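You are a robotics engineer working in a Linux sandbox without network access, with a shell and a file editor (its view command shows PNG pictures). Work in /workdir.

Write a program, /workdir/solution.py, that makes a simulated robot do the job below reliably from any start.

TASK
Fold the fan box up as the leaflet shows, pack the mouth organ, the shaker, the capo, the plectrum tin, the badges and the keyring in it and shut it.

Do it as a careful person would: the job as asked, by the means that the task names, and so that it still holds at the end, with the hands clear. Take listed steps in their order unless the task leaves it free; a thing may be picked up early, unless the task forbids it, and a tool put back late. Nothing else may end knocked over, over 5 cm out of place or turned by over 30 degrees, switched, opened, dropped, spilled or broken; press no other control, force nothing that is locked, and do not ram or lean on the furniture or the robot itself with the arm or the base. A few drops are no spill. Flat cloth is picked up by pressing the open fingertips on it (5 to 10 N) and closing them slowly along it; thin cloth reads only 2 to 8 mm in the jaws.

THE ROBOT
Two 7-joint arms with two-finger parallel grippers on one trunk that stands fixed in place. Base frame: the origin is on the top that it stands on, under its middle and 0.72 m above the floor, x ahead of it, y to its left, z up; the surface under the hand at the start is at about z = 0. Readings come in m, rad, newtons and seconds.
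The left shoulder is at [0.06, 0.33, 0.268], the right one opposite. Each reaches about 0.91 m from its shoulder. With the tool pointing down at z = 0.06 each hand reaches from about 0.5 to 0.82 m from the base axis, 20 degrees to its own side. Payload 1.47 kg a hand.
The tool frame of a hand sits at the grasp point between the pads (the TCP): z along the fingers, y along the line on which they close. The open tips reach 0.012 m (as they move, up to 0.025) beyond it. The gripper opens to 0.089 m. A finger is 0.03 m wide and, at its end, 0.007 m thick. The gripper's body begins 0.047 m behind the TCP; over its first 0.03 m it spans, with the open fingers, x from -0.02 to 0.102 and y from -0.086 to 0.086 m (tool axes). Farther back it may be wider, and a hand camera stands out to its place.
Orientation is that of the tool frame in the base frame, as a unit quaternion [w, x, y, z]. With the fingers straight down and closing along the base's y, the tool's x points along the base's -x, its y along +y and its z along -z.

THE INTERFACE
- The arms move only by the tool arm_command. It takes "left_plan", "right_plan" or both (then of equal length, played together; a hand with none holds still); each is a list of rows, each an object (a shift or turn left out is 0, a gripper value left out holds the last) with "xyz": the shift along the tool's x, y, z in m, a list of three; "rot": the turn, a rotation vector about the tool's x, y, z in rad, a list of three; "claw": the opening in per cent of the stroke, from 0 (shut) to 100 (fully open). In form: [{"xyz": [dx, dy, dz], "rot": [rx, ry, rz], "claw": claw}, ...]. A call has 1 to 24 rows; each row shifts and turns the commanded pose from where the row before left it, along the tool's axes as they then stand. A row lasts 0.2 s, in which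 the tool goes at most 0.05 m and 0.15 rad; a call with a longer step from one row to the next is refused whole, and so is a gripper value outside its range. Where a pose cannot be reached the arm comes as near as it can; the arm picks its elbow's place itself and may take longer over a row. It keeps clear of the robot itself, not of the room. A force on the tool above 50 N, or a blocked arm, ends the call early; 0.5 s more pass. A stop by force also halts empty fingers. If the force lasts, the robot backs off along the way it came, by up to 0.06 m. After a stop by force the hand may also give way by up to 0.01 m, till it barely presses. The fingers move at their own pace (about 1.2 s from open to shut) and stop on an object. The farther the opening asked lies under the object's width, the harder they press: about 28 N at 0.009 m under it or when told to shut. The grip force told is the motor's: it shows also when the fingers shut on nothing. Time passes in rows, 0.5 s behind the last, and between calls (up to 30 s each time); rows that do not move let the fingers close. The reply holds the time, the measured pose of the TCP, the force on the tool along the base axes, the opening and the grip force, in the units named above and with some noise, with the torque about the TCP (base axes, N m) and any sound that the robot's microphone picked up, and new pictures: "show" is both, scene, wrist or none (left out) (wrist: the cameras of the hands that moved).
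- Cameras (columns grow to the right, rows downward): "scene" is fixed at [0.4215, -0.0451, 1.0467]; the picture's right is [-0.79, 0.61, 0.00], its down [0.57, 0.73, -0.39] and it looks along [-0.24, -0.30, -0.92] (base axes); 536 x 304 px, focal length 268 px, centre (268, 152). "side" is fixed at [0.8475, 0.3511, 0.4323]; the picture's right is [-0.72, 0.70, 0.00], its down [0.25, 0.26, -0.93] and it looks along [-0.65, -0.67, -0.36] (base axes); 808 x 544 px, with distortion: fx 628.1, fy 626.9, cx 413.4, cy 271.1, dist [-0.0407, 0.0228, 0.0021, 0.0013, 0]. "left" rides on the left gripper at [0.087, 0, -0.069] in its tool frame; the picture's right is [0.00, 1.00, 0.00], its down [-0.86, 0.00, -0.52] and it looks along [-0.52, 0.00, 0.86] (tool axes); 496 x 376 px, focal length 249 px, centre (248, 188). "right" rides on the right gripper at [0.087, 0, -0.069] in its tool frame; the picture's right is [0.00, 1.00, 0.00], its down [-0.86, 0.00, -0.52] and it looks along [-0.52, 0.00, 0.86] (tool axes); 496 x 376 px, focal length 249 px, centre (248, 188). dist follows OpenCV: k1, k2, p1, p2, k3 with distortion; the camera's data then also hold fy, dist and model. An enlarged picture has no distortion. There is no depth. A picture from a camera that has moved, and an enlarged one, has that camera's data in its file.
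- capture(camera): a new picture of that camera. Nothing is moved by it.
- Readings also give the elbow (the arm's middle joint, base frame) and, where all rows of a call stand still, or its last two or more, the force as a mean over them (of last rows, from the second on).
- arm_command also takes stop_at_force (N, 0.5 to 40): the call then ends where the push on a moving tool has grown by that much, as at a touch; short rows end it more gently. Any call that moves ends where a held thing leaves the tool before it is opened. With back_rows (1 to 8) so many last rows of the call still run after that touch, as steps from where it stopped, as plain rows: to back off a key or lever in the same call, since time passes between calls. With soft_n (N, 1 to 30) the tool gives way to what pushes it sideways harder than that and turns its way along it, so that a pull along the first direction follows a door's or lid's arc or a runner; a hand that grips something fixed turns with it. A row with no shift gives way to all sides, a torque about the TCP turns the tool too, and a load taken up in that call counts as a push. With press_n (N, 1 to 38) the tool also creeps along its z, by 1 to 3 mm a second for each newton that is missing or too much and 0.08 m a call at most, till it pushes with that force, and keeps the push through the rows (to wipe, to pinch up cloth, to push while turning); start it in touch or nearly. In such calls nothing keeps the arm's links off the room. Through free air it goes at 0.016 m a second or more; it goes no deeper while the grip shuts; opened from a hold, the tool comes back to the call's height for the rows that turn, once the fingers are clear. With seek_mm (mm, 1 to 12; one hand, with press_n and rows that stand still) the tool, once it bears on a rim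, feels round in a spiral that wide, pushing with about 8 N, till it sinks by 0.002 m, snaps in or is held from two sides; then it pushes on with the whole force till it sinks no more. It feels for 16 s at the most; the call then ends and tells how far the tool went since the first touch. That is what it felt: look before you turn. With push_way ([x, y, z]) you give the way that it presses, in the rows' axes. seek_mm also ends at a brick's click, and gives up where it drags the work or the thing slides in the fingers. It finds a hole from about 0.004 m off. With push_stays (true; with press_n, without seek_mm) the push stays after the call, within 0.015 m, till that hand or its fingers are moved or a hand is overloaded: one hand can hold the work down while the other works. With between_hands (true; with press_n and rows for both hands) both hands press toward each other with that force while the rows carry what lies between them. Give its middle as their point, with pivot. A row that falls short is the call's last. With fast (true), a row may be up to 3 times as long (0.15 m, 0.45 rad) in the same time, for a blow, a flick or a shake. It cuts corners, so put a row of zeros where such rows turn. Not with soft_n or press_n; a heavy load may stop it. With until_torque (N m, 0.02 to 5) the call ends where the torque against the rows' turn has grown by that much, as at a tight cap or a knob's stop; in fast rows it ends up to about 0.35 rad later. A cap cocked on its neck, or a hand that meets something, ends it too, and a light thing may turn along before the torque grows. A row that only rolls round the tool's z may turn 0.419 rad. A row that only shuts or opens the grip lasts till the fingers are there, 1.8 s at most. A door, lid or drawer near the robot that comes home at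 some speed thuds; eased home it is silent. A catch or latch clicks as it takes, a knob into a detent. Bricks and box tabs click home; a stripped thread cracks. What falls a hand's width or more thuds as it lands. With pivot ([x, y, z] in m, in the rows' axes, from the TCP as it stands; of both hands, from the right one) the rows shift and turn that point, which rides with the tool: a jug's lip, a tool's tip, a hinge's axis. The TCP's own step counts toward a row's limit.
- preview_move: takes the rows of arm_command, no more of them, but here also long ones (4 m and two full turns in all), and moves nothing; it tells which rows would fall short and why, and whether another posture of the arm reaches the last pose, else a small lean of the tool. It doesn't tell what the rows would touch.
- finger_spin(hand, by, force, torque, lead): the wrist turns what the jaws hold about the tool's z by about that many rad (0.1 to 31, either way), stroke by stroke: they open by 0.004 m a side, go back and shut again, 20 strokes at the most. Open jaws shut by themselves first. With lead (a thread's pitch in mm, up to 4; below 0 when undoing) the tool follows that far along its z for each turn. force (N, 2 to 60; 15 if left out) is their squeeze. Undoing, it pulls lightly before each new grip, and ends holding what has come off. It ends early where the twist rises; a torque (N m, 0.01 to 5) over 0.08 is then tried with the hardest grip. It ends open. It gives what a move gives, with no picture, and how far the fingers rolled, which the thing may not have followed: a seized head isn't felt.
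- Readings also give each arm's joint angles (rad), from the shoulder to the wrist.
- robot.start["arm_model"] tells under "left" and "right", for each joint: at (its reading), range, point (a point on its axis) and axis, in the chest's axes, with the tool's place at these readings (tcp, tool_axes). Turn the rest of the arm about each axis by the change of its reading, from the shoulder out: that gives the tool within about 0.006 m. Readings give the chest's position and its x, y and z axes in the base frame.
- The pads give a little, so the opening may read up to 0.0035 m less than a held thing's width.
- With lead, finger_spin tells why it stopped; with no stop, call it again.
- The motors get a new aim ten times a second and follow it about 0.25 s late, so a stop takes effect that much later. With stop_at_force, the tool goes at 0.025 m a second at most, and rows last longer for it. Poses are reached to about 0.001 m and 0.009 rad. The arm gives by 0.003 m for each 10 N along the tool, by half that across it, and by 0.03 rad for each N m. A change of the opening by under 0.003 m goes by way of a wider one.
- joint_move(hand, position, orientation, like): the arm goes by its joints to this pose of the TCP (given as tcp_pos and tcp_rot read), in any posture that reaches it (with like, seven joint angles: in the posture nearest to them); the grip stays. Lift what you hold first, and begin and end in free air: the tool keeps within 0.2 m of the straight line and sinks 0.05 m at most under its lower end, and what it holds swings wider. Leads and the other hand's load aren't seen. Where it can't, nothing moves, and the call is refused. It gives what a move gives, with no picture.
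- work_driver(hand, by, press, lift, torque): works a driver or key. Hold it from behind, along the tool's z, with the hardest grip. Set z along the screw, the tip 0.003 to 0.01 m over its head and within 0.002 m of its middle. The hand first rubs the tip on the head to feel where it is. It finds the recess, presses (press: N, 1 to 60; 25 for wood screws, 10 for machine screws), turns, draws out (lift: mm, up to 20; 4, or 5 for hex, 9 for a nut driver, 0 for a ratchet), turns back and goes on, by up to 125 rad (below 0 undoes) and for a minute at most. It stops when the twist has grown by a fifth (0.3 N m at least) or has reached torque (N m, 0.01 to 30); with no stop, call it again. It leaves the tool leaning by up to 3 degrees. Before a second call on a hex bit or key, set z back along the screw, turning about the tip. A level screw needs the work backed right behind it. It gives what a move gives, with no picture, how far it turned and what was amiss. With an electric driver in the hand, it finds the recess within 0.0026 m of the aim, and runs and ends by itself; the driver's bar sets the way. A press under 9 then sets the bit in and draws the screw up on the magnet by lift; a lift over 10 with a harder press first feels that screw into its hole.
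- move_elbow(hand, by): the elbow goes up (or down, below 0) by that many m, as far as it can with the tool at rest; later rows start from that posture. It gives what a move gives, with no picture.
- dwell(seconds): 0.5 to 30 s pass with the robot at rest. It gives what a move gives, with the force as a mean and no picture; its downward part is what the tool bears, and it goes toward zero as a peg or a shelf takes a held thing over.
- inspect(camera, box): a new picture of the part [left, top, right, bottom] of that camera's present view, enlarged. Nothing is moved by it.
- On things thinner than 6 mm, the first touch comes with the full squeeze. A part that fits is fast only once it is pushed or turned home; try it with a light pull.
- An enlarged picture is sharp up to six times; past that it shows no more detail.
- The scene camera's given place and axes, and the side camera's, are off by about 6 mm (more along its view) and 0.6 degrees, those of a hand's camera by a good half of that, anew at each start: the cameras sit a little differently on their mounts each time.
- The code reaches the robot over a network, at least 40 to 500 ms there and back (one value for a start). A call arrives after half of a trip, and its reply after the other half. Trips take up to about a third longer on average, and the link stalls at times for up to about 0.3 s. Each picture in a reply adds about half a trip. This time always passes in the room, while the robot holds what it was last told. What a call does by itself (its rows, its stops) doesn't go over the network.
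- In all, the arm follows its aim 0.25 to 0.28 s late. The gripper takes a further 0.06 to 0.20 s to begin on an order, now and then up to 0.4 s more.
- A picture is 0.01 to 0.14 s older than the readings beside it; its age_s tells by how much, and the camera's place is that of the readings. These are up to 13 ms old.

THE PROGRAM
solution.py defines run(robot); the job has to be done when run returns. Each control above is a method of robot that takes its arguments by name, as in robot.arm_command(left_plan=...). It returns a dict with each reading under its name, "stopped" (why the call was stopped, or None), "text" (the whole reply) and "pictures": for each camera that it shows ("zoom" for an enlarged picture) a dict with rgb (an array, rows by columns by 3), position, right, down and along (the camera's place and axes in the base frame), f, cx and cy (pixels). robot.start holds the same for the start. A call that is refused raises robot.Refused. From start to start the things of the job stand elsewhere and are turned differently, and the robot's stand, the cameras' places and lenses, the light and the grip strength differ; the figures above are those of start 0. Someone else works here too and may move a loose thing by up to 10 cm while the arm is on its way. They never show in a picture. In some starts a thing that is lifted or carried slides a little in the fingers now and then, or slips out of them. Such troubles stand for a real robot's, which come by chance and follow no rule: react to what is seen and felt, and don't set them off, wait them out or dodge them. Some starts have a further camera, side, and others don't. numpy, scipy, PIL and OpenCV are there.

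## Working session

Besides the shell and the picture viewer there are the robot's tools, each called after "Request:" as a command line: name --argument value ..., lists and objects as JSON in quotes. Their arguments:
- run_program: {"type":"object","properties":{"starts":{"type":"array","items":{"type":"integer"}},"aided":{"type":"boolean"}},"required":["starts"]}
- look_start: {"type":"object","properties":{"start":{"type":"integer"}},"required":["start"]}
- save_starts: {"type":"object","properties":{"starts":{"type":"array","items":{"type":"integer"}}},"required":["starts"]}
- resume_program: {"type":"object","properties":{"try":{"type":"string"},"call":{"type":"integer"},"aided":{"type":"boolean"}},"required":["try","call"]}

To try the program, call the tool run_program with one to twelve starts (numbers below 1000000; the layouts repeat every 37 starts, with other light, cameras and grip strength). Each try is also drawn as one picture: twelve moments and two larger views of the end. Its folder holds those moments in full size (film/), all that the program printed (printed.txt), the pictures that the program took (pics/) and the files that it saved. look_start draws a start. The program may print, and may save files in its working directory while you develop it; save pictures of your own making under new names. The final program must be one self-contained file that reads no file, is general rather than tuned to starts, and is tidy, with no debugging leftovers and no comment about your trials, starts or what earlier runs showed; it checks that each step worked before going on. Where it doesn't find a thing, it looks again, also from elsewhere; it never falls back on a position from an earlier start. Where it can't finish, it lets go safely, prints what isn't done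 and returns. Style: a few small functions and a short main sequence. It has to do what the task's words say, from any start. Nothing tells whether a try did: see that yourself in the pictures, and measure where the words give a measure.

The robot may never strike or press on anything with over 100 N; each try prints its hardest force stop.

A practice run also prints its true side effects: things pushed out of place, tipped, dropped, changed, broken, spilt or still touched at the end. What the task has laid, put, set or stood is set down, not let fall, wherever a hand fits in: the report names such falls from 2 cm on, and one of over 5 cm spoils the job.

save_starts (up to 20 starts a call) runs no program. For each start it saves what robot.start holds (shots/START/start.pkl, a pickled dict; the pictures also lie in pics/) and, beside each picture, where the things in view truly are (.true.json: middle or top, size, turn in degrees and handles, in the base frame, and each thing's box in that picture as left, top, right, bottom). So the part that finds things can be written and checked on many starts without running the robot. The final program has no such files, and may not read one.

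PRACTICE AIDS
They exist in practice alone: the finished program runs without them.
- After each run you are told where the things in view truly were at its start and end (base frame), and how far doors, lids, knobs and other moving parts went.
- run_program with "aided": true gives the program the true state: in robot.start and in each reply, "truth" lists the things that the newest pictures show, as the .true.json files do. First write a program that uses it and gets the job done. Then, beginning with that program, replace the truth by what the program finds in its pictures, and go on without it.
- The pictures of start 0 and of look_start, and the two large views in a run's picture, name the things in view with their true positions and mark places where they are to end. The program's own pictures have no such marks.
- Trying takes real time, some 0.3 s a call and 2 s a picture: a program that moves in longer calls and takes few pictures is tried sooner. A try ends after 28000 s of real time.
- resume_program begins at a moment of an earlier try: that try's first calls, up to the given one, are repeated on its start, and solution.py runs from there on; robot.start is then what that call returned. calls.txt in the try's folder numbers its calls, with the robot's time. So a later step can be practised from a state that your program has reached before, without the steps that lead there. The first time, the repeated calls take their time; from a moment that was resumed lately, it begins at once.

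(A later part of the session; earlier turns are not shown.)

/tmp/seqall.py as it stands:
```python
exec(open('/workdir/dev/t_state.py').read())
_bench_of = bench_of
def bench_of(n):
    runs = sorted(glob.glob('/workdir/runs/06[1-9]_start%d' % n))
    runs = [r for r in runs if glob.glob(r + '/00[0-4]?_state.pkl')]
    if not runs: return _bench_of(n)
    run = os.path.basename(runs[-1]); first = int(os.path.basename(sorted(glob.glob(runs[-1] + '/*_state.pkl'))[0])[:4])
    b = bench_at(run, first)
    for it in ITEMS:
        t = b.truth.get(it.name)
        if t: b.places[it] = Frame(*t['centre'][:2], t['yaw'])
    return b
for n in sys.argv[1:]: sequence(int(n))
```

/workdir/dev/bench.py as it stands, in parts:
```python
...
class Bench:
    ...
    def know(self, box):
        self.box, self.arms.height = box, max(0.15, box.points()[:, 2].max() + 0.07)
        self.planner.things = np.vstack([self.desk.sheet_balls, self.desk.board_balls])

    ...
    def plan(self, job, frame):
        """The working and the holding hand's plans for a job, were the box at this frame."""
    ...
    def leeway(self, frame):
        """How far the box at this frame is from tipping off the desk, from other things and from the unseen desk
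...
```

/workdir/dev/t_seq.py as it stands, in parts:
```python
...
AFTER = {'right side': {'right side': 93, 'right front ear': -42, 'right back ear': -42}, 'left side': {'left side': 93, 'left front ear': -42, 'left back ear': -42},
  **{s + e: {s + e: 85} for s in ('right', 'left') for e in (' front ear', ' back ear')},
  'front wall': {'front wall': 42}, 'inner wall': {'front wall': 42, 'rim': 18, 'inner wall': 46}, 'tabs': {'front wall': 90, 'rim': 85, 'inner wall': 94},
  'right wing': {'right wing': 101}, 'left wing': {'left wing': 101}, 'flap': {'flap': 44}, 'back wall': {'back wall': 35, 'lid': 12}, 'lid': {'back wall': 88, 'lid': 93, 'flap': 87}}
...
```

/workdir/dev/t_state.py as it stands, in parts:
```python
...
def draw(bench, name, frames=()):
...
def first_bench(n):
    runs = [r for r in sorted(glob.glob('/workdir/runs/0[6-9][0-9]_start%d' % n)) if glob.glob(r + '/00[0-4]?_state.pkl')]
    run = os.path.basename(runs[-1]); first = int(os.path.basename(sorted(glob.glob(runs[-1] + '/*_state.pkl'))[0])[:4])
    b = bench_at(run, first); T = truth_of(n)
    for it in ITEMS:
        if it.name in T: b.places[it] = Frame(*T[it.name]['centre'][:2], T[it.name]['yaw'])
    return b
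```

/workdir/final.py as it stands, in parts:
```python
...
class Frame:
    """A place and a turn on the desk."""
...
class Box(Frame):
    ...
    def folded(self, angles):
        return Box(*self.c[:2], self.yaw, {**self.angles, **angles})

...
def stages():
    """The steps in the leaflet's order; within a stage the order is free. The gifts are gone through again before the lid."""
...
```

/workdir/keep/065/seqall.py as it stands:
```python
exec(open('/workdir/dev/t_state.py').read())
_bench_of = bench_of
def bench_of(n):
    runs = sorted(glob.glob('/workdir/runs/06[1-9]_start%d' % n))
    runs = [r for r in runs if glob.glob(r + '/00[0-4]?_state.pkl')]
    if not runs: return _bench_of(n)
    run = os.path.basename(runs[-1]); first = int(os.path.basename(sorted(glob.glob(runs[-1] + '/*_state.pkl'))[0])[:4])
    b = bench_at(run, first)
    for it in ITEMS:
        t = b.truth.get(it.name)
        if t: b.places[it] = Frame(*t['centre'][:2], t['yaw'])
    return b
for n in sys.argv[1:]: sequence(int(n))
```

```bash
cd /workdir && cat dev/desk.py dev/shut.py; cat /tmp/t3.py; cat dev/t_state.py dev/seqall.py dev/t_seq.py
```

```text
# ---------------------------------------------------------------- seeing the desk and the things on it

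WOOD, GREY = np.array([0.27, -0.43]), np.array([0.06, -0.08])
Item = namedtuple('Item', 'name size corner chroma slot')
ITEMS = [Item('mouth organ', (0.104, 0.03, 0.022), 0.001, (1.05, -0.25), (-0.057, 0.028, 90)),
         Item('shaker', (0.07, 0.034, 0.02), 0.005, (0.37, -0.48), (-0.002, -0.037, 90)),
         Item('capo', (0.074, 0.032, 0.017), 0.001, (0.16, -0.17), (-0.007, 0.043, 90)),
         Item('plectrum tin', (0.06, 0.035, 0.016), 0.005, (0.28, -1.15), (0.052, -0.04, 90)),
         Item('badges', (0.048, 0.048, 0.018), 0.024, (0.67, -0.85), (0.05, 0.036, 0)),
         Item('keyring', (0.046, 0.038, 0.019), 0.001, (0.14, -0.19), (-0.055, -0.052, 90))]
BOARD = (0.25, 0.21, 0.008)


def chroma(colour):
    return colour[..., ::2] - colour[..., 1:2]


def colour_cast(views, box):
    """How the wood round the flat blank looks to a camera, against how it looks in plain light."""
    ring = box.placed(EDGES + 0.02 * NORMALS, EDGE_PANEL)[None]
    return np.median(np.vstack([chroma(sample(view.colour, pixels))[view.sees(pixels) & (sample(view.teal, pixels) < 0)]
                                for view in views for pixels in [view.project(ring)]]), 0) - WOOD


def edge_turns(image):
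    """For each pixel, the way its edge runs, as cosine and sine of twice the angle; weak edges count less."""
    dx, dy = (np.atleast_3d(cv2.Sobel(image, cv2.CV_32F, *order)) / 8 for order in ((1, 0), (0, 1)))
    return np.stack([(dx * dx - dy * dy).sum(2), (2 * dx * dy).sum(2)], 2) / ((dx * dx + dy * dy).sum(2, keepdims=True) + 0.005)


def rectangle(size, corner, yaw, steps):
    """How deep the points of a square grid lie in a rectangle with round corners."""
    beyond = abs(grid(steps, steps) @ turn(Z, yaw))[..., :2] - np.array(size[:2]) / 2 + corner
    return corner - np.linalg.norm(beyond.clip(0), axis=2) - beyond.max(2).clip(None, 0)


def mean_under(image, stencil):
    weight = np.linalg.norm(np.atleast_3d(stencil), axis=2).sum()
    return cv2.matchTemplate(image.astype(np.float32), (stencil / weight).astype(np.float32), cv2.TM_CCORR)


def best_match(scores, points):
    """The highest of the scores, which are given for each turn, and the frame at which it is reached."""
    yaw = max(scores, key=lambda yaw: scores[yaw].max())
    i, j = np.add(np.unravel_index(scores[yaw].argmax(), scores[yaw].shape), (len(points) - len(scores[yaw])) // 2)
    return scores[yaw].max(), Frame(*points[i, j, :2], yaw)


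def find_item(view, desk, item, near, reach, bottom, cell=0.0015):
    """How well, and where within reach of the point near, the item's outline and colour fit the view best."""
    k = int(np.hypot(*item.size[:2]) / 2 / cell) + 3
    inner, outer = (np.arange(-n, n + 1) * cell for n in (k, k + int(reach / cell)))
    points = grid(near[0] + outer, near[1] + outer, bottom + item.size[2])
    pixels = view.project(points)
    colour, tint = sample(view.colour, pixels), item.chroma - GREY
    clear = view.sees(pixels) & (desk.depth(np.maximum(desk.top, desk.board), points) > -0.01)
    seen = chroma(cv2.blur(colour, (2, 2))) - view.lens.cast - GREY
    off = seen - np.clip(seen @ tint / (tint @ tint), 0.6, 1.4)[..., None] * tint
    edges, alike = edge_turns(colour) * clear[..., None], np.exp(-np.sum(off ** 2, 2) / (0.022 + 0.03 * tint @ tint)) * clear
    scores = {}
    for yaw in range(0, 180 if item.size[0] > item.size[1] else 1, 3):
        depth = rectangle(item.size, item.corner, yaw, inner) / cell
        rim = edge_turns(depth.astype(np.float32)) * np.exp(-2.2 * depth ** 2)[..., None]
        scores[yaw] = mean_under(edges, rim) * (0.25 + 0.75 * mean_under(alike, abs(depth - 3) < 1.7))
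    return best_match(scores, points)


def find_board(wood, other):
    """A patch of the board's size with wood all round it."""
    depths = {yaw: rectangle(BOARD, 0, yaw, np.arange(-36, 37) * CELL) for yaw in range(0, 180, 3)}
    score, board = best_match({yaw: mean_under(other, depth > 0) * mean_under(wood, abs(depth + 0.012) < 0.008)
                               for yaw, depth in depths.items()}, DESK)
    if score < 0.4:
        raise Trouble('the board with the gifts is not to be seen')
    return board


def signed_distance(mask):
    """How deep each cell lies in the mask; below zero outside it."""
    inside, outside = (cv2.distanceTransform(m.astype(np.uint8), cv2.DIST_L2, 5) for m in (mask, ~mask))
    return CELL * (np.minimum(inside, 200) - np.minimum(outside, 200))


def patches(mask, narrowest, area):
    """The outlines, in cells, of the mask's larger parts."""
    solid = cv2.morphologyEx(mask.astype(np.uint8), cv2.MORPH_OPEN, np.ones([round(narrowest / CELL)] * 2, np.uint8))
    return [c for c in cv2.findContours(solid, cv2.RETR_EXTERNAL, cv2.CHAIN_APPROX_NONE)[0] if cv2.contourArea(c) * CELL ** 2 > area]


def filled(outlines):
    return cv2.drawContours(np.zeros(DESK.shape[:2], np.uint8), outlines, -1, 1, cv2.FILLED) > 0


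def wood_light(views):
    """Which spots the views show at all, and how bright they show them as wood."""
    seen, light = np.zeros(DESK.shape[:2], bool), np.zeros(DESK.shape[:2])
    for view in views:
        pixels = view.project(DESK)
        colour, near = sample(cv2.blur(view.colour, (3, 3)), pixels), view.sees(pixels) & (DESK[..., 0] < view.camera()[0][0] + 0.48)
        wood = np.linalg.norm(chroma(colour) - view.lens.cast - WOOD, axis=2) < 0.15
        seen, light = seen | near, np.maximum(light, near * wood * np.exp(colour[..., 1]))
    return seen, light


def desk_top(light):
    """How deep each spot lies in the rectangle round the well-lit wood."""
    lit = filled(patches(light > 0.45 * np.percentile(light[light > 0], 75), 0.025, 0.03))
    rows, columns = (np.flatnonzero(lit.sum(axis) * CELL > 0.08) for axis in (1, 0))
    top = np.zeros_like(lit)
    top[rows[0]:rows[-1] + 1, columns[0]:columns[-1] + 1] = True
    return signed_distance(top)


class Desk:
    """How deep each spot lies in the desk's top, in the gift board, and in the board or a standing leaflet."""

    def __init__(self, views, box):
        seen, light = wood_light(views)
        other = seen & (light == 0) & (cdist(DESK.reshape(-1, 3), box.points()[::2]).min(1).reshape(seen.shape) > 0.02)
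        board = find_board(light > 0, other)
        self.top, self.middle_of_board = desk_top(light), board.c
        self.board = signed_distance((abs(board.local(DESK)) < np.array(BOARD) / 2).all(2))
        paper = (cv2.medianBlur(other.astype(np.uint8), 7) > 0) & (self.top > 0.015) & (self.board < -0.03)
        sheets = signed_distance(filled([cv2.convexHull(outline) for outline in patches(paper, 0.02, 0.008)]))
        self.across = (X, Y)[np.ptp(DESK[self.top > 0], axis=0)[:2].argmin()]
        self.taken, self.sheet_balls = np.maximum(self.board, sheets), self.leaning_balls(sheets, box)
        self.board_balls = np.array([[*p, 0.033] for p in DESK[::7, ::7][self.board[::7, ::7] > 0.01]])

    def leaning_balls(self, sheets, box):
        """Balls all over the leaflets before the robot; they stand along the desk and lean back from the box."""
        feet = [DESK[i, j] for outline in patches(sheets > 0, CELL, 0) for j, i in outline[::4, 0] if DESK[i, j, 0] > 0.1]
        return np.array([[*(foot + z * (Z + back / 2)), 0.02] for foot in feet for back in [self.across * np.sign(self.across @ (foot - box.c))]
                         if self.depth(sheets, foot + 0.02 * back) > self.depth(sheets, foot - 0.02 * back)
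                         for z in np.arange(0.02, 0.28, 0.04)]).reshape(-1, 4)

    @staticmethod
    def depth(field, points):
        """How deep the points lie in the top, the board or what is taken."""
        cells = np.round((np.asarray(points) - DESK[0, 0])[..., :2] / CELL).astype(int).clip(0, np.array(field.shape) - 1)
        return field[cells[..., 0], cells[..., 1]]


# ---------------------------------------------------------------- shutting

def tuck_ways():
    """Shut fingertips stand before the box while its lid is swung over. Then, astride the lid's front crease,
    one fingertip lowers the lid while the other tucks the flap in."""
    def rear(wall, lid):
        return on_lid(wall, lid, 0, -0.018, CARD / 2)

    def astride(lid, flap):
        chord = rear(88, lid) - on_lid(88, lid, flap, 0.026, CARD / 2)
        return rear(88, lid), np.degrees(np.arctan2(chord[2], chord[1])), round(np.linalg.norm(chord), 4)

    def way(camera, slant):
        stop = against(np.array([0, -0.0915, 0.025]), Y, leaning(camera, slant, 30), -0.002)
        strokes = [[finger_at(point, 1, leaning(camera, slant, lean), o) for point, lean, o in stroke] for stroke in (take, tuck, home)]
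        return [[moved(stop, -0.025 * Y), stop], [moved(stop, 0.18 * Z - 0.025 * Y), lifted(strokes[0][0], 0.21)]] + strokes
    take = [astride(lid, flap) for lid, flap in ((54, 62), (64, 55))]
    tuck = [astride(lid, flap) for lid, flap in ((66, 62), (69, 77), (72, 93), (74, 108), (78, 108), (81, 108))]
    home = [(rear(89, lid), lean, 0.036) for lid, lean in ((82, 20), (85, 5), (91, 0))]
    return [way(camera, slant) for camera in (1, -1) for slant in (0, -15, 15)]


def swing_ways():
    """Shut fingertips swing the lid over from behind, and then stand behind the back wall."""
    steps = ((15, 0, 0.163), (28, 4, 0.163), (40, 7, 0.163), (52, 10, 0.158), (64, 12, 0.143), (76, 14, 0.125),
             (86, 18, 0.108), (88, 30, 0.105), (88, 45, 0.105), (88, 60, 0.105))
    turns = [turn(Y, slant) @ down(camera, Y, 35) for camera in (X, -X, Y) for slant in (0, -15, 15, -30, 30)]
    return [[[Pose(on_lid(wall, lid, 0, s - 0.1731, 0.011) - R[:, 2] * tip(0), R, 0) for wall, lid, s in steps],
             [against(np.array([0, 0.0925, 0.03]), -Y, R)]] for R in turns]


def plan_shut(tucks, swings, bench, frame):
    costs = 0.03 * np.add.outer([tilt(way[-1][-1]) for way in tucks], [tilt(way[0][0]) for way in swings])
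    paths = [outline(way, bench.arms.height) for way in tucks], [[lifted(swing[0], bench.arms.height), *swing[::3], *stop] for swing, stop in swings]
    return bench.planner.together(*([[frame.pose(pose) for pose in path] for path in some] for some in paths), costs, 2)


def shut(tucks, swings, bench):
    arms, back, (work, hold) = bench.arms, bench.box.R @ Y, plan_shut(tucks, swings, bench, bench.box)
    before, (up, over), take, tuck, home, swing, (stop,) = ([bench.box.pose(pose) for pose in stroke] for stroke in tucks[work.index] + swings[hold.index])
    bench.approach(work, before[0])
    arms.go(work.hand, before[1], step=0.006)
    bench.approach(hold, moved(swing[0], back * 0.03), other_holds=True)
    arms.go(hold.hand, swing, step=0.015)
    arms.go(work.hand, [before[0], up, over], rest=4)
    arms.go(work.hand, take, step=0.015)
    arms.go(hold.hand, [moved(swing[-1], 0.12 * back), moved(stop, back * 0.025)])
    arms.go(hold.hand, stop, step=0.006, rest=2)
    for pose in tuck + home:
        arms.go(work.hand, pose, step=0.008, rest=2)
        if np.linalg.norm(arms.force(work.hand)) > 20:
            raise Trouble('the lid jams')
    if arms.force(work.hand)[2] < 6:
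        bench.pressed.add('lid')
    arms.rise(work.hand)
    arms.shift(hold.hand, back * 0.02, step=0.006)
exec(open('/workdir/dev/t_state.py').read())
b=first_bench(23); todo=stages(); rng=np.random.default_rng(0); want=[int(a) for a in sys.argv[1:]]
for k,stage in enumerate(todo):
    for step in stage:
        if k in want:
            res=[]; t0=time.time(); n=0
            while time.time()-t0<(40 if k in (6,18) else 10):
                f=Frame(rng.uniform(.15,.52),rng.uniform(-.1,.36),rng.uniform(-180,180))
                if b.leeway(f).min()<0: continue
                plan=step.plan
                if k in (8,9): plan=[c.cell_contents for c in plan.__closure__ if isinstance(c.cell_contents,Step) and c.cell_contents.name==step.name][0].plan
                n+=1; r=plan(b,f)[0].room
                if r>0.004: res.append((f.yaw,f.c[0],f.c[1],r))
            res.sort(); print(step.name,len(res),'of',n,' '.join('[%.0f %.2f %.2f %d]'%(y,a,c,r*1000) for y,a,c,r in res[::max(1,len(res)//14)]),flush=True)
        if not (step.name.endswith(('side', 'back ear')) and b.box[step.name] > 0): b.know(b.box.folded(AFTER.get(step.name,{})))
import pickle, glob, types, sys, time, os
exec(open('/workdir/dev/t_seq.py').read().split("if __name__")[0])
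def bench_at(run, n):
    start = int(run.split('start')[1])
    st = pickle.load(open('/workdir/shots/%d/start.pkl' % start, 'rb'))
    fs = sorted(glob.glob('/workdir/runs/%s/*_state.pkl' % run))
    desk = pickle.load(open(fs[0], 'rb'))['desk']
    s = pickle.load(open([f for f in fs if int(os.path.basename(f)[:4]) <= n][-1], 'rb'))
    bench = Bench(types.SimpleNamespace(start=st)); bench.desk = Desk.__new__(Desk); bench.desk.__dict__.update(desk); bench.desk.across = (X, Y)[np.ptp(DESK[:len(desk["top"])][desk["top"] > 0], axis=0)[:2].argmin()]
    bench.know(Box(*s['box'])); bench.truth = s['truth']; bench.state = s
    return bench
def draw(bench, name, frames=()):
    d = bench.desk; im = np.zeros(d.top.shape + (3,), np.uint8); im[d.top > 0] = (120, 90, 50); im[d.taken > 0] = (90, 90, 160)
    im = cv2.resize(im, None, fx=3, fy=3, interpolation=cv2.INTER_NEAREST)
    def px(p): return tuple(int(v) for v in ((np.asarray(p) - DESK[0, 0])[[1, 0]] / CELL * 3))
    for p in bench.box.points(): cv2.circle(im, px(p), 1, (0, 200, 200), -1)
    for f in frames:
        for p in bench.box.at(f).points()[::2]: cv2.circle(im, px(p), 1, (255, 255, 0), -1)
    for a in bench.planner.arms.values(): cv2.circle(im, px(a.foot), 36, (255, 255, 255), 1)
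    cv2.imwrite(name, im[::-1, ::-1, ::-1])
def pic_files(run):
    """my call number -> picture file"""
    caps = [int(l.split()[0]) for l in open('/workdir/runs/%s/calls.txt' % run) if l.strip().endswith('capture')]
    files = sorted((f for f in glob.glob('/workdir/runs/%s/pics/*.png' % run) if int(os.path.basename(f).split('_')[0]) > 0), key=lambda f: int(os.path.basename(f).split('_')[0]))
    assert len(caps) == len(files), (len(caps), len(files))
    return dict(zip(caps, files))
def view_of(run, n, bench):
    import re
    f = pic_files(run)[n]; hand = f.split('_')[-1][:-4]; j = json.load(open(f[:-4] + '.json'))
    pic = {k: np.array(v) if isinstance(v, list) else v for k, v in j.items()}; pic['rgb'] = cv2.imread(f)[..., ::-1].copy()
    line = [l for l in open('/workdir/runs/%s/moves.txt' % run) if int(l.split()[0][1:]) <= n][-1]
    o = float(re.findall(r' o(-?[0-9.]+)', line)[hand == 'right'])
    C = np.array([[0, 1, 0], [-0.857, 0, -0.515], [-0.515, 0, 0.857]]); R = np.array([pic['right'], pic['down'], pic['along']]).T @ C
    p = pic['position'] - R @ LENS; local = HAND[:, :3].copy(); local[:4, 1] += o * np.array([0.5, -0.5, 0.37, -0.37])
    balls = np.vstack([MAST, np.c_[p + local @ R.T, HAND[:, 3]]] + [a.column(0.07) for a in bench.planner.arms.values()])
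    return View(pic, Lens(*bench.state['lenses'][hand]), balls)

def truth_of(n):
    T = {}
    for f in glob.glob('/workdir/shots/%d/pics/*.true.json' % n):
        j = json.load(open(f))
        for t in (j if isinstance(j, list) else j.get('things', j)): T[t['name']] = t
    return T
def first_bench(n):
    runs = [r for r in sorted(glob.glob('/workdir/runs/0[6-9][0-9]_start%d' % n)) if glob.glob(r + '/00[0-4]?_state.pkl')]
    run = os.path.basename(runs[-1]); first = int(os.path.basename(sorted(glob.glob(runs[-1] + '/*_state.pkl'))[0])[:4])
    b = bench_at(run, first); T = truth_of(n)
    for it in ITEMS:
        if it.name in T: b.places[it] = Frame(*T[it.name]['centre'][:2], T[it.name]['yaw'])
    return b
exec(open('/workdir/dev/t_state.py').read())
bench_of = first_bench
for n in sys.argv[1:]: sequence(int(n))
import pickle, json, glob, types, sys, time
exec(open('/workdir/final.py').read())
Frame.__repr__ = lambda f: '(%.3f, %.3f, %.0f)' % (f.c[0], f.c[1], f.yaw)
AFTER = {'right side': {'right side': 93, 'right front ear': -42, 'right back ear': -42}, 'left side': {'left side': 93, 'left front ear': -42, 'left back ear': -42},
  **{s + e: {s + e: 85} for s in ('right', 'left') for e in (' front ear', ' back ear')},
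  'front wall': {'front wall': 42}, 'inner wall': {'front wall': 42, 'rim': 18, 'inner wall': 46}, 'tabs': {'front wall': 90, 'rim': 85, 'inner wall': 94},
  'right wing': {'right wing': 101}, 'left wing': {'left wing': 101}, 'flap': {'flap': 44}, 'back wall': {'back wall': 35, 'lid': 12}, 'lid': {'back wall': 88, 'lid': 93, 'flap': 87}}
def bench_of(n):
    st = pickle.load(open('/workdir/shots/%d/start.pkl' % n, 'rb'))
    d, b, truth = pickle.load(open('/tmp/desk%d.pkl' % n, 'rb'))
    bench = Bench(types.SimpleNamespace(start=st)); bench.desk = Desk.__new__(Desk); bench.desk.__dict__.update(d)
    bench.know(Box(*b))
    for it in ITEMS:
        t = truth.get(it.name)
        if t: bench.places[it] = Frame(*t['centre'][:2], t['yaw'])
    return bench
def sequence(n):
    bench = bench_of(n); todo = stages(); del todo[17]; out = ['start %d %s' % (n, bench.box)]; t00 = time.time(); slides = 0
    while todo:
        stage = list(todo.pop(0)); tries = 0; open('/tmp/seq%d.txt' % n, 'w').write(' | '.join(out))
        while stage:
            rooms = sorted([(s.plan(bench, bench.box)[0].room, s) for s in stage], key=lambda r: -r[0]); room, step = rooms[0]
            goal = None
            enough = max(0.01 * 0.6 ** tries, LEAST_ROOM)
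            if room <= enough:
                global slide
                got = []; slide = lambda b, way: got.append(way[-1]); t0 = time.time()
                try: bench.make_room([s for _, s in rooms] + sum(todo, []), room)
                except Trouble: got.append(0)
            if room > enough or not got:
                out.append('%s %.3f' % (step.name, room)); stage.remove(step)
                if not (step.name.endswith(('side', 'back ear')) and bench.box[step.name] > 0): bench.know(bench.box.folded(AFTER.get(step.name, {})))
            else:
                goal = got[0]
                out.append('\n   (%.3f) SLIDE %s %.0fs' % (room, goal, time.time() - t0)); tries += 1; slides += 1
                if not goal or tries > 3: out.append('FAIL ' + step.name); stage.remove(step); bench.know(bench.box.folded(AFTER.get(step.name, {})))
                else: bench.know(bench.box.at(goal))
    print(' | '.join(out), '\n   slides', slides, 'time %.0f' % (time.time() - t00), flush=True)
if __name__ == '__main__':
    for n in sys.argv[1:]: sequence(int(n))
```

```bash
cd /workdir && cat > /tmp/t4.py <<'E'
exec(open('/workdir/dev/t_state.py').read())
b=first_bench(23); todo=stages(); rng=np.random.default_rng(0)
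for k,stage in enumerate(todo[:-1]):
    for step in stage:
        if not (step.name.endswith(('side', 'back ear')) and b.box[step.name] > 0): b.know(b.box.folded(AFTER.get(step.name,{})))
step=todo[-1][0]; things=b.planner.things.copy()
print(b.arms.height, len(things), things.min(0), things.max(0))
draw(b,'/tmp/d23.png')
t0=time.time(); res=[]
while time.time()-t0<100:
    f=Frame(rng.uniform(.15,.52),rng.uniform(-.1,.36),rng.uniform(-180,180))
    if b.leeway(f).min()<0: continue
    b.planner.things=things[:0]
    r0=step.plan(b,f)[0].room
    r1=None
    if r0>0.003:
        b.planner.things=things; r1=step.plan(b,f)[0].room
    res.append((f.yaw,f.c[0],f.c[1],r0,r1))
res.sort(); print(len(res))
for y,a,c,r0,r1 in res:
    if r1 is not None: print('[%.0f %.2f %.2f %d %d]'%(y,a,c,r0*1000,r1*1000),end=' ')
E
export OMP_NUM_THREADS=1 OPENBLAS_NUM_THREADS=1; (timeout 500 python3 dev/seqall.py 23 > /tmp/s23.txt 2>&1 &) ; python3 /tmp/t4.py; cat /tmp/seq23.txt
```

```text
0.2697432662788127 345 [ 0.12 -0.34  0.    0.02] [0.985 0.29  0.26  0.033]
1939
[-180 0.38 0.23 22 -49] [-180 0.32 0.20 16 -51] [-179 0.44 0.30 4 -33] [-179 0.30 0.24 16 -51] [-179 0.28 0.21 13 -51] [-179 0.36 0.24 15 -48] [-179 0.41 0.23 22 -50] [-179 0.23 0.29 13 -10] [-179 0.22 0.22 11 -50] [-178 0.29 0.23 13 -49] [-178 0.24 0.18 13 -46] [-177 0.23 0.30 13 -17] [-177 0.37 0.21 22 -45] [-176 0.32 0.23 16 -50] [-176 0.29 0.29 13 -25] [-176 0.43 0.24 22 -51] [-175 0.31 0.20 15 -49] [-175 0.32 0.28 16 -35] [-175 0.31 0.29 16 -28] [-175 0.47 0.26 8 -51] [-174 0.25 0.27 13 -34] [-174 0.26 0.25 13 -49] [-173 0.34 0.27 16 -43] [-172 0.42 0.23 15 -51] [-172 0.27 0.28 13 -29] [-172 0.30 0.22 13 -49] [-171 0.25 0.33 14 -11] [-170 0.29 0.28 13 -30] [-170 0.31 0.33 16 -15] [-170 0.31 0.26 13 -50] [-170 0.44 0.21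 15 -51] [-170 0.26 0.28 13 -34] [-170 0.46 0.24 14 -57] [-169 0.34 0.29 16 -40] [-169 0.30 0.31 13 -13] [-169 0.39 0.24 10 -48] [-168 0.24 0.24 13 -50] [-168 0.23 0.23 6 -51] [-167 0.49 0.23 7 -53] [-167 0.42 0.21 15 -51] [-167 0.26 0.31 13 -10] [-167 0.34 0.27 16 -49] [-166 0.26 0.28 13 -31] [-166 0.45 0.26 9 -53] [-164 0.30 0.32 13 -16] [-164 0.31 0.28 13 -35] [-164 0.36 0.33 4 -21] [-164 0.30 0.20 13 -50] [-163 0.33 0.29 8 -23] [-163 0.30 0.30 13 -20] [-163 0.42 0.23 15 -55] [-162 0.36 0.32 5 -20] [-162 0.39 0.24 15 -54] [-162 0.32 0.22 12 -54] [-161 0.38 0.30 10 -23] [-161 0.36 0.20 15 -49] [-161 0.42 0.22 15 -54] [-161 0.40 0.30 4 -27] [-161 0.34 0.29 15 -27] [-160 0.33 0.29 15 -26] [-160 0.26 0.33 13 -15] [-160 0.34 0.26 15 -44] [-160 0.30 0.26 7 -39] [-160 0.30 0.33 14 -16] [-159 0.28 0.26 13 -37] [-159 0.32 0.29 15 -23] [-159 0.28 0.19 3 -51] [-159 0.33 0.29 15 -26] [-158 0.39 0.29 7 -26] [-157 0.29 0.25 11 -34] [-157 0.35 0.22 15 -55] [-157 0.36 0.31 7 -25] [-157 0.42 0.26 9 -38] [-157 0.38 0.24 15 -45] [-157 0.30 0.28 15 -20] [-157 0.44 0.25 7 -50] [-157 0.26 0.26 7 -25] [-156 0.39 0.28 10 -33] [-156 0.27 0.23 7 -49] [-155 0.36 0.28 15 -29] [-153 0.35 0.28 15 -22] [-153 0.38 0.26 15 -41] [-152 0.39 0.26 15 -41] [-152 0.30 0.28 15 -16] [-151 0.28 0.26 11 -22] [-151 0.38 0.23 15 -52] [-151 0.31 0.29 15 -19] [-150 0.34 0.22 15 -54] [-150 0.35 0.30 9 -20] [-149 0.34 0.29 13 -22] [-149 0.33 0.31 7 -21] [-149 0.31 0.30 15 -17] [-148 0.29 0.32 15 -18] [-148 0.43 0.22 14 -65] [-148 0.38 0.28 7 -27] [-146 0.39 0.28 3 -30] [-143 0.35 0.26 19 -25] [-143 0.30 0.31 12 -20] [-143 0.39 0.27 4 -28] [-143 0.28 0.30 11 -16] [-139 0.34 0.25 12 -27] [-38 0.37 0.10 6 6] [-36 0.23 0.22 3 -2] [-36 0.23 0.22 3 -2] [-35 0.32 0.08 4 4] [-34 0.37 0.16 13 5] [-33 0.29 0.14 11 -21] [-32 0.38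 0.17 17 -2] [-32 0.26 0.26 11 -1] [-31 0.38 0.18 4 -4] [-30 0.39 0.14 22 -20] [-30 0.27 0.18 14 -9] [-29 0.41 0.14 22 -24] [-28 0.34 0.09 22 -52] [-28 0.39 0.11 22 -17] [-27 0.32 0.09 22 -64] [-27 0.33 0.24 6 -1] [-27 0.29 0.08 15 -59] [-27 0.28 0.09 15 -57] [-27 0.36 0.20 22 0] [-27 0.29 0.09 15 -63] [-26 0.40 0.10 22 -50] [-26 0.26 0.06 4 -50] [-26 0.43 0.14 22 -17] [-26 0.45 0.12 22 -27] [-25 0.26 0.07 9 -10] [-25 0.47 0.12 22 -47] [-25 0.48 0.15 9 -11] [-25 0.39 0.07 22 -57] [-24 0.44 0.13 22 -23] [-24 0.32 0.24 22 -3] [-24 0.41 0.18 22 -10] [-24 0.39 0.08 22 -56] [-24 0.32 0.25 22 -5] [-23 0.44 0.08 22 -57] [-22 0.29 0.16 15 -6] [-22 0.41 0.22 15 -20] [-22 0.39 0.11 22 -56] [-22 0.46 0.17 22 -12] [-22 0.31 0.17 15 0] [-22 0.34 0.22 22 -8] [-22 0.33 0.10 22 -39] [-22 0.36 0.07 22 -57] [-21 0.46 0.18 22 -13] [-21 0.39 0.10 22 -59] [-21 0.37 0.11 22 -57] [-21 0.40 0.20 22 -14] [-21 0.31 0.23 20 -6] [-20 0.30 0.09 15 -52] [-20 0.30 0.22 15 -5] [-20 0.41 0.17 22 -16] [-20 0.36 0.20 22 -8] [-20 0.23 0.11 4 -44] [-19 0.39 0.16 22 -15] [-19 0.27 0.15 9 -13] [-19 0.33 0.21 22 -8] [-19 0.25 0.27 15 -9] [-19 0.27 0.08 15 -58] [-19 0.40 0.20 22 -15] [-18 0.49 0.09 22 -55] [-18 0.28 0.21 15 -2] [-18 0.49 0.16 22 -16] [-18 0.25 0.28 15 -9] [-18 0.50 0.17 22 -19] [-18 0.40 0.13 22 -55] [-18 0.31 0.23 15 -8] [-18 0.33 0.14 15 -30] [-17 0.39 0.24 22 -23] [-17 0.26 0.15 4 -16] [-17 0.50 0.18 22 -21] [-16 0.28 0.28 15 -7] [-16 0.20 0.12 13 -33] [-16 0.44 0.08 22 -58] [-16 0.22 0.27 4 -6] [-16 0.36 0.06 22 -62] [-15 0.40 0.26 22 -23] [-15 0.20 0.12 13 -29] [-15 0.49 0.11 22 -57] [-15 0.39 0.16 22 -24] [-15 0.26 0.22 4 -2] [-15 0.33 0.09 19 -56] [-15 0.35 0.10 22 -53] [-15 0.24 0.27 4 -9] [-15 0.24 0.13 4 -35] [-14 0.51 0.20 16 -30] [-14 0.44 0.10 22 -55] [-14 0.23 0.24 4 -2] [-14 0.20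 0.09 13 -59] [-14 0.32 0.18 15 -4] [-14 0.52 0.20 14 -33] [-14 0.27 0.11 7 -57] [-13 0.22 0.15 13 -8] [-13 0.22 0.21 4 2] [-13 0.31 0.27 15 -10] [-13 0.51 0.10 22 -58] [-13 0.25 0.19 4 3] [-13 0.36 0.26 22 -15] [-13 0.41 0.16 22 -16] [-13 0.39 0.24 22 -17] [-13 0.23 0.17 6 0] [-13 0.30 0.26 15 -9] [-12 0.34 0.10 15 -54] [-12 0.20 0.13 13 -24] [-12 0.31 0.28 15 -19] [-12 0.28 0.13 6 -42] [-12 0.35 0.22 22 -14] [-12 0.35 0.24 22 -18] [-12 0.46 0.20 22 -18] [-12 0.21 0.11 13 -44] [-11 0.47 0.10 22 -56] [-11 0.45 0.28 8 -28] [-11 0.49 0.16 22 -36] [-11 0.38 0.31 8 -35] [-11 0.27 0.05 13 -63] [-11 0.51 0.24 4 -44] [-11 0.28 0.28 15 -10] [-11 0.32 0.07 15 -59] [-11 0.23 0.22 4 -1] [-10 0.40 0.10 22 -56] [-10 0.42 0.11 22 -51] [-10 0.49 0.08 22 -61] [-10 0.25 0.30 15 -10] [-10 0.34 0.11 15 -48] [-10 0.30 0.16 10 -19] [-10 0.23 0.09 13 -65] [-10 0.48 0.20 16 -25] [-9 0.46 0.21 18 -23] [-9 0.30 0.08 15 -57] [-9 0.31 0.13 15 -45] [-9 0.37 0.24 22 -14] [-9 0.29 0.16 4 -20] [-9 0.42 0.07 22 -59] [-9 0.36 0.25 22 -16] [-9 0.33 0.16 15 -20] [-9 0.44 0.13 22 -54] [-9 0.24 0.23 4 -5] [-8 0.36 0.20 15 -6] [-8 0.45 0.17 22 -21] [-8 0.35 0.29 22 -22] [-8 0.32 0.05 15 -57] [-8 0.30 0.16 7 -18] [-8 0.38 0.27 22 -18] [-7 0.42 0.15 22 -37] [-7 0.36 0.21 21 -9] [-7 0.30 0.20 4 -6] [-7 0.37 0.08 22 -59] [-6 0.22 0.16 13 -7] [-6 0.40 0.14 22 -43] [-6 0.20 0.05 13 -57] [-6 0.48 0.12 22 -45] [-6 0.46 0.18 22 -17] [-6 0.21 0.10 13 -56] [-6 0.27 0.16 4 -12] [-5 0.23 0.12 13 -47] [-5 0.48 0.21 16 -28] [-5 0.39 0.20 22 -10] [-5 0.35 0.29 22 -18] [-5 0.32 0.19 15 0] [-5 0.35 0.19 15 -3] [-5 0.25 0.21 4 -4] [-4 0.47 0.20 16 -22] [-4 0.42 0.08 22 -62] [-4 0.21 0.06 13 -54] [-4 0.40 0.08 22 -60] [-4 0.25 0.13 13 -41] [-4 0.25 0.22 4 -5] [-4 0.35 0.21 15 -8] [-4 0.29 0.15 8 -26] [-4 0.37 0.26 22 -17] [-4 0.36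 0.13 15 -52] [-4 0.45 0.20 22 -19] [-3 0.37 0.22 15 -11] [-3 0.50 0.18 16 -15] [-3 0.27 0.14 13 -37] [-3 0.29 0.24 8 -7] [-3 0.45 0.16 22 -33] [-3 0.26 0.24 4 -9] [-3 0.37 0.22 15 -12] [-2 0.50 0.22 10 -22] [-2 0.21 0.12 13 -40] [-2 0.48 0.16 22 -24] [-2 0.35 0.08 15 -57] [-2 0.27 0.07 16 -57] [-2 0.38 0.25 22 -19] [-2 0.29 0.10 16 -56] [-2 0.38 0.27 16 -20] [-2 0.49 0.25 4 -26] [-2 0.33 0.28 15 -14] [-1 0.29 0.28 10 -14] [-1 0.40 0.12 22 -58] [-1 0.51 0.20 13 -20] [-1 0.43 0.26 12 -33] [-1 0.33 0.11 15 -59] [-0 0.45 0.25 13 -32] [-0 0.42 0.08 22 -52] [0 0.50 0.14 20 -42] [0 0.31 0.26 14 -11] [0 0.26 0.30 8 -14] [1 0.36 0.21 15 -9] [1 0.32 0.18 8 -1] [1 0.25 0.05 16 -57] [1 0.40 0.07 15 -57] [1 0.28 0.16 16 -8] [1 0.31 0.07 16 -57] [2 0.43 0.29 3 -27] [2 0.42 0.23 16 -22] [2 0.35 0.04 15 -64] [2 0.42 0.07 19 -59] [2 0.29 0.29 8 -11] [2 0.42 0.16 22 -16] [2 0.45 0.17 22 -15] [2 0.43 0.19 22 -15] [2 0.23 0.03 13 -65] [2 0.38 0.09 15 -55] [2 0.41 0.13 22 -49] [3 0.42 0.17 22 -11] [3 0.30 0.21 8 -3] [3 0.31 0.14 16 -32] [3 0.41 0.25 16 -24] [3 0.25 0.09 16 -56] [3 0.42 0.11 22 -56] [3 0.28 0.28 8 -9] [3 0.31 0.11 16 -59] [4 0.36 0.04 15 -61] [4 0.30 0.30 14 -15] [4 0.46 0.07 22 -61] [4 0.33 0.18 8 -2] [4 0.41 0.14 22 -38] [4 0.48 0.23 10 -22] [4 0.35 0.14 15 -38] [4 0.25 0.22 14 0] [5 0.50 0.21 11 -20] [5 0.45 0.11 22 -60] [5 0.24 0.24 8 -4] [5 0.41 0.07 15 -57] [6 0.52 0.06 15 -72] [6 0.29 0.28 15 -12] [6 0.47 0.21 16 -18] [6 0.39 0.11 15 -55] [6 0.43 0.26 9 -22] [6 0.34 0.23 15 -12] [6 0.32 0.26 8 -16] [7 0.39 0.16 15 -19] [7 0.37 0.29 12 -31] [7 0.46 0.11 22 -55] [7 0.25 0.17 16 2] [7 0.28 0.26 11 -11] [7 0.43 0.09 15 -56] [8 0.22 0.02 16 -68] [8 0.29 0.30 8 -20] [8 0.48 0.05 19 -67] [8 0.33 0.07 16 -55] [8 0.49 0.14 15 -39] [8 0.29 0.13 16 -39] [9 0.32 0.25 8 -14] [9 0.32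 0.28 10 -21] [9 0.32 0.07 16 -57] [9 0.46 0.17 15 -24] [9 0.33 0.22 8 -9] [9 0.29 0.02 16 -64] [9 0.29 0.12 16 -51] [9 0.40 0.16 15 -21] [10 0.48 0.07 15 -72] [10 0.28 0.23 11 -6] [10 0.32 0.24 8 -12] [10 0.40 0.24 16 -16] [10 0.33 0.24 8 -9] [10 0.36 0.31 8 -22] [10 0.35 0.31 8 -21] [10 0.29 0.29 8 -19] [10 0.32 0.27 8 -19] [10 0.39 0.27 14 -20] [10 0.28 0.17 16 -5] [10 0.27 0.22 16 -3] [10 0.51 0.19 8 -20] [11 0.27 0.25 8 -9] [11 0.35 0.30 8 -19] [11 0.41 0.11 19 -54] [11 0.28 0.15 16 -12] [11 0.36 0.25 15 -12] [11 0.46 0.18 15 -22] [11 0.41 0.29 4 -24] [11 0.43 0.21 15 -11] [12 0.41 0.17 15 -22] [12 0.34 0.12 16 -52] [12 0.26 0.01 16 -63] [12 0.25 0.05 16 -58] [13 0.39 0.16 21 -21] [13 0.49 0.09 15 -62] [13 0.31 0.16 16 -8] [13 0.45 0.12 18 -44] [13 0.47 0.15 15 -40] [13 0.43 0.11 22 -52] [13 0.47 0.21 14 -17] [13 0.46 0.13 15 -43] [13 0.36 0.14 15 -31] [14 0.42 0.23 15 -14] [14 0.51 0.12 15 -43] [14 0.44 0.07 22 -66] [15 0.44 0.11 22 -54] [15 0.31 0.14 16 -23] [15 0.45 0.23 13 -18] [15 0.35 0.10 16 -53] [15 0.28 0.17 16 -4] [15 0.46 0.22 13 -18] [15 0.28 0.09 16 -54] [15 0.40 0.23 15 -12] [15 0.34 0.14 16 -36] [15 0.45 0.15 15 -32] [16 0.37 0.24 15 -11] [16 0.33 0.30 9 -19] [16 0.32 0.10 16 -53] [16 0.46 0.19 15 -16] [16 0.43 0.25 11 -20] [16 0.45 0.17 15 -29] [16 0.29 0.26 15 -8] [17 0.42 0.23 15 -15] [17 0.34 0.04 16 -70] [17 0.39 0.25 15 -16] [17 0.50 0.13 15 -43] [17 0.43 0.25 10 -20] [17 0.36 0.17 22 -17] [17 0.40 0.08 22 -59] [17 0.39 0.21 15 -8] [17 0.31 0.12 16 -39] [18 0.27 0.20 16 -1] [18 0.39 0.08 22 -63] [18 0.34 0.10 16 -56] [18 0.32 0.15 16 -9] [18 0.50 0.10 22 -43] [18 0.46 0.10 22 -53] [18 0.50 0.08 22 -80] [19 0.39 0.11 22 -50] [19 0.51 0.10 22 -55] [19 0.29 0.31 9 -18] [19 0.50 0.07 22 -79] [19 0.27 0.04 15 -68] [19 0.30 0.27 15 -12] [19 0.44 0.12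 22 -42] [19 0.32 0.06 16 -62] [19 0.34 0.05 16 -72] [20 0.43 0.25 7 -20] [20 0.46 0.12 22 -37] [20 0.38 0.24 15 -13] [20 0.41 0.15 22 -23] [20 0.49 0.11 22 -55] [20 0.38 0.23 22 -9] [20 0.49 0.07 22 -50] [20 0.36 0.14 22 -22] [20 0.36 0.29 12 -19] [20 0.31 0.28 15 -14] [20 0.28 0.28 14 -12] [21 0.32 0.07 16 -62] [21 0.41 0.22 21 -11] [21 0.46 0.12 22 -41] [21 0.41 0.25 12 -18] [22 0.39 0.06 20 -73] [22 0.42 0.15 22 -27] [22 0.39 0.28 6 -21] [22 0.30 0.32 13 -19] [22 0.43 0.08 22 -66] [22 0.32 0.16 19 -12] [22 0.48 0.13 22 -41] [22 0.31 0.04 16 -72] [22 0.35 0.25 22 -10] [23 0.34 0.27 15 -14] [23 0.28 0.26 15 -6] [23 0.45 0.14 22 -25] [24 0.49 0.09 22 -71] [24 0.36 0.23 22 -7] [24 0.36 0.25 22 -13] [24 0.44 0.15 22 -24] [25 0.46 0.19 15 -15] [26 0.41 0.11 22 -35] [26 0.42 0.25 4 -20] [26 0.45 0.13 22 -36] [26 0.41 0.12 22 -26] [27 0.49 0.13 21 -33] [27 0.37 0.10 22 -40] [27 0.45 0.12 22 -43] [27 0.42 0.15 22 -17] [27 0.37 0.08 22 -55] [27 0.26 0.30 18 -12] [27 0.40 0.22 22 -12] [28 0.40 0.21 22 -11] [28 0.41 0.06 22 -60] [28 0.31 0.07 13 -55] [28 0.32 0.20 22 -1] [28 0.30 0.30 15 -16] [29 0.36 0.08 22 -54] [29 0.41 0.23 12 -16] [29 0.42 0.13 22 -32] [29 0.35 0.12 22 -18] [29 0.35 0.21 22 -6] [29 0.39 0.18 22 -11] [30 0.45 0.18 15 -18] [30 0.45 0.19 15 -15] [30 0.36 0.25 22 -12] [30 0.34 0.21 22 -5] [30 0.36 0.23 22 -10] [31 0.39 0.22 22 -12] [31 0.36 0.18 22 -4] [31 0.29 0.29 19 -13] [32 0.43 0.10 22 -52] [33 0.29 0.29 15 -13] [33 0.45 0.12 22 -37] [34 0.40 0.15 22 -14] [34 0.47 0.13 22 -35] [35 0.31 0.25 22 -10] [36 0.40 0.16 22 -18] [36 0.32 0.28 14 -17] [36 0.34 0.13 14 -17] [36 0.37 0.10 21 -43] [37 0.43 0.09 22 -53] [37 0.36 0.16 22 -14] [37 0.45 0.12 22 -30] [37 0.33 0.27 14 -17] [37 0.37 0.17 22 -12] [37 0.49 0.11 15 -38] [38 0.45 0.13 22 -30] [40 0.37 0.16 22 -17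] [40 0.43 0.12 22 -27] [40 0.42 0.20 15 -19] [40 0.39 0.14 22 -17] [40 0.36 0.14 16 -14] [41 0.36 0.14 15 -14] [41 0.37 0.15 19 -17] [42 0.35 0.15 7 -16] [43 0.40 0.17 22 -16] [43 0.47 0.14 12 -33] [43 0.45 0.11 22 -32] [45 0.41 0.21 6 -24] [45 0.45 0.18 3 -26] [46 0.40 0.16 22 -16] [47 0.48 0.09 13 -41] [48 0.46 0.13 10 -35] [50 0.37 0.20 6 -22] [51 0.38 0.21 12 -25] [125 0.45 0.22 8 -5] [131 0.49 0.17 4 -2] [135 0.45 0.21 4 -2] [135 0.49 0.25 7 -15] [137 0.44 0.18 7 4] [137 0.48 0.28 9 -18] [140 0.50 0.22 15 -11] [140 0.50 0.20 13 -5] [140 0.41 0.27 4 -5] [140 0.50 0.19 17 -6] [141 0.45 0.31 5 -19] [141 0.43 0.20 16 2] [142 0.51 0.22 22 -12] [143 0.42 0.25 22 -3] [145 0.51 0.23 18 -14] [145 0.39 0.30 3 -8] [146 0.44 0.28 17 -9] [146 0.34 0.23 6 -1] [148 0.43 0.25 16 -2] [148 0.51 0.25 13 -16] [148 0.50 0.23 21 -12] [149 0.35 0.30 11 -4] [149 0.34 0.22 4 -20] [149 0.34 0.25 6 -1] [150 0.49 0.21 22 -9] [151 0.49 0.27 10 -17] [152 0.32 0.26 3 -5] [152 0.38 0.20 19 -57] [152 0.40 0.27 22 0] [152 0.43 0.31 10 -13] [153 0.41 0.28 22 -4] [155 0.48 0.27 10 -15] [155 0.47 0.28 11 -15] [156 0.34 0.30 17 -3] [156 0.33 0.31 13 -2] [157 0.44 0.26 22 -9] [157 0.41 0.33 7 -13] [157 0.37 0.26 22 -21] [157 0.40 0.28 22 -4] [158 0.28 0.28 12 -4] [161 0.38 0.22 22 -45] [161 0.28 0.28 7 -22] [161 0.33 0.22 16 -59] [164 0.35 0.24 22 -41] [164 0.26 0.29 13 -13] [165 0.38 0.24 22 -43] [166 0.33 0.34 15 -6] [166 0.27 0.29 13 -17] [167 0.30 0.25 16 -49] [168 0.40 0.33 5 -22] [168 0.33 0.29 16 -20] [168 0.28 0.24 14 -52] [169 0.26 0.29 13 -16] [170 0.24 0.24 13 -51] [170 0.46 0.26 15 -38] [170 0.41 0.23 22 -48] [170 0.25 0.20 13 -56] [170 0.25 0.25 13 -46] [170 0.30 0.23 16 -49] [170 0.22 0.30 13 -13] [171 0.24 0.29 13 -18] [172 0.31 0.21 16 -49] [172 0.43 0.29 15 -27] [172 0.40 0.23 22 -48] [172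 0.36 0.22 22 -49] [173 0.31 0.22 16 -47] [173 0.23 0.19 13 -56] [173 0.41 0.28 21 -25] [174 0.27 0.23 13 -50] [174 0.40 0.31 13 -19] [174 0.30 0.20 16 -53] [175 0.32 0.22 16 -47] [175 0.26 0.31 13 -10] [175 0.25 0.31 13 -9] [175 0.42 0.29 15 -22] [176 0.28 0.30 13 -13] [177 0.39 0.22 22 -51] [177 0.41 0.28 15 -31] [177 0.35 0.31 16 -13] [177 0.44 0.26 19 -51] [178 0.33 0.29 16 -20] [178 0.32 0.26 16 -45] [179 0.26 0.28 13 -26] [179 0.41 0.27 22 -45] [179 0.35 0.27 16 -33] [180 0.43 0.26 15 -49] start 23 (0.377, 0.251, 94) | 
   (-0.006) SLIDE (0.260, 0.120, 94) 8s | left side 0.015 | right side 0.013 | right front ear 0.013 | left front ear 0.012 | 
   (-0.007) SLIDE (0.280, 0.120, 104) 5s | left back ear 0.016 | 
   (-0.065) SLIDE (0.260, 0.160, -6) 4s | right back ear 0.017 | front wall 0.013 | inner wall 0.012 | right side 0.065 | left side 0.028 | 
   (-0.051) SLIDE 0 15s | FAIL tabs | 
   (0.007) SLIDE (0.240, 0.040, -56) 4s | right back ear 0.023 | left back ear 0.016
```

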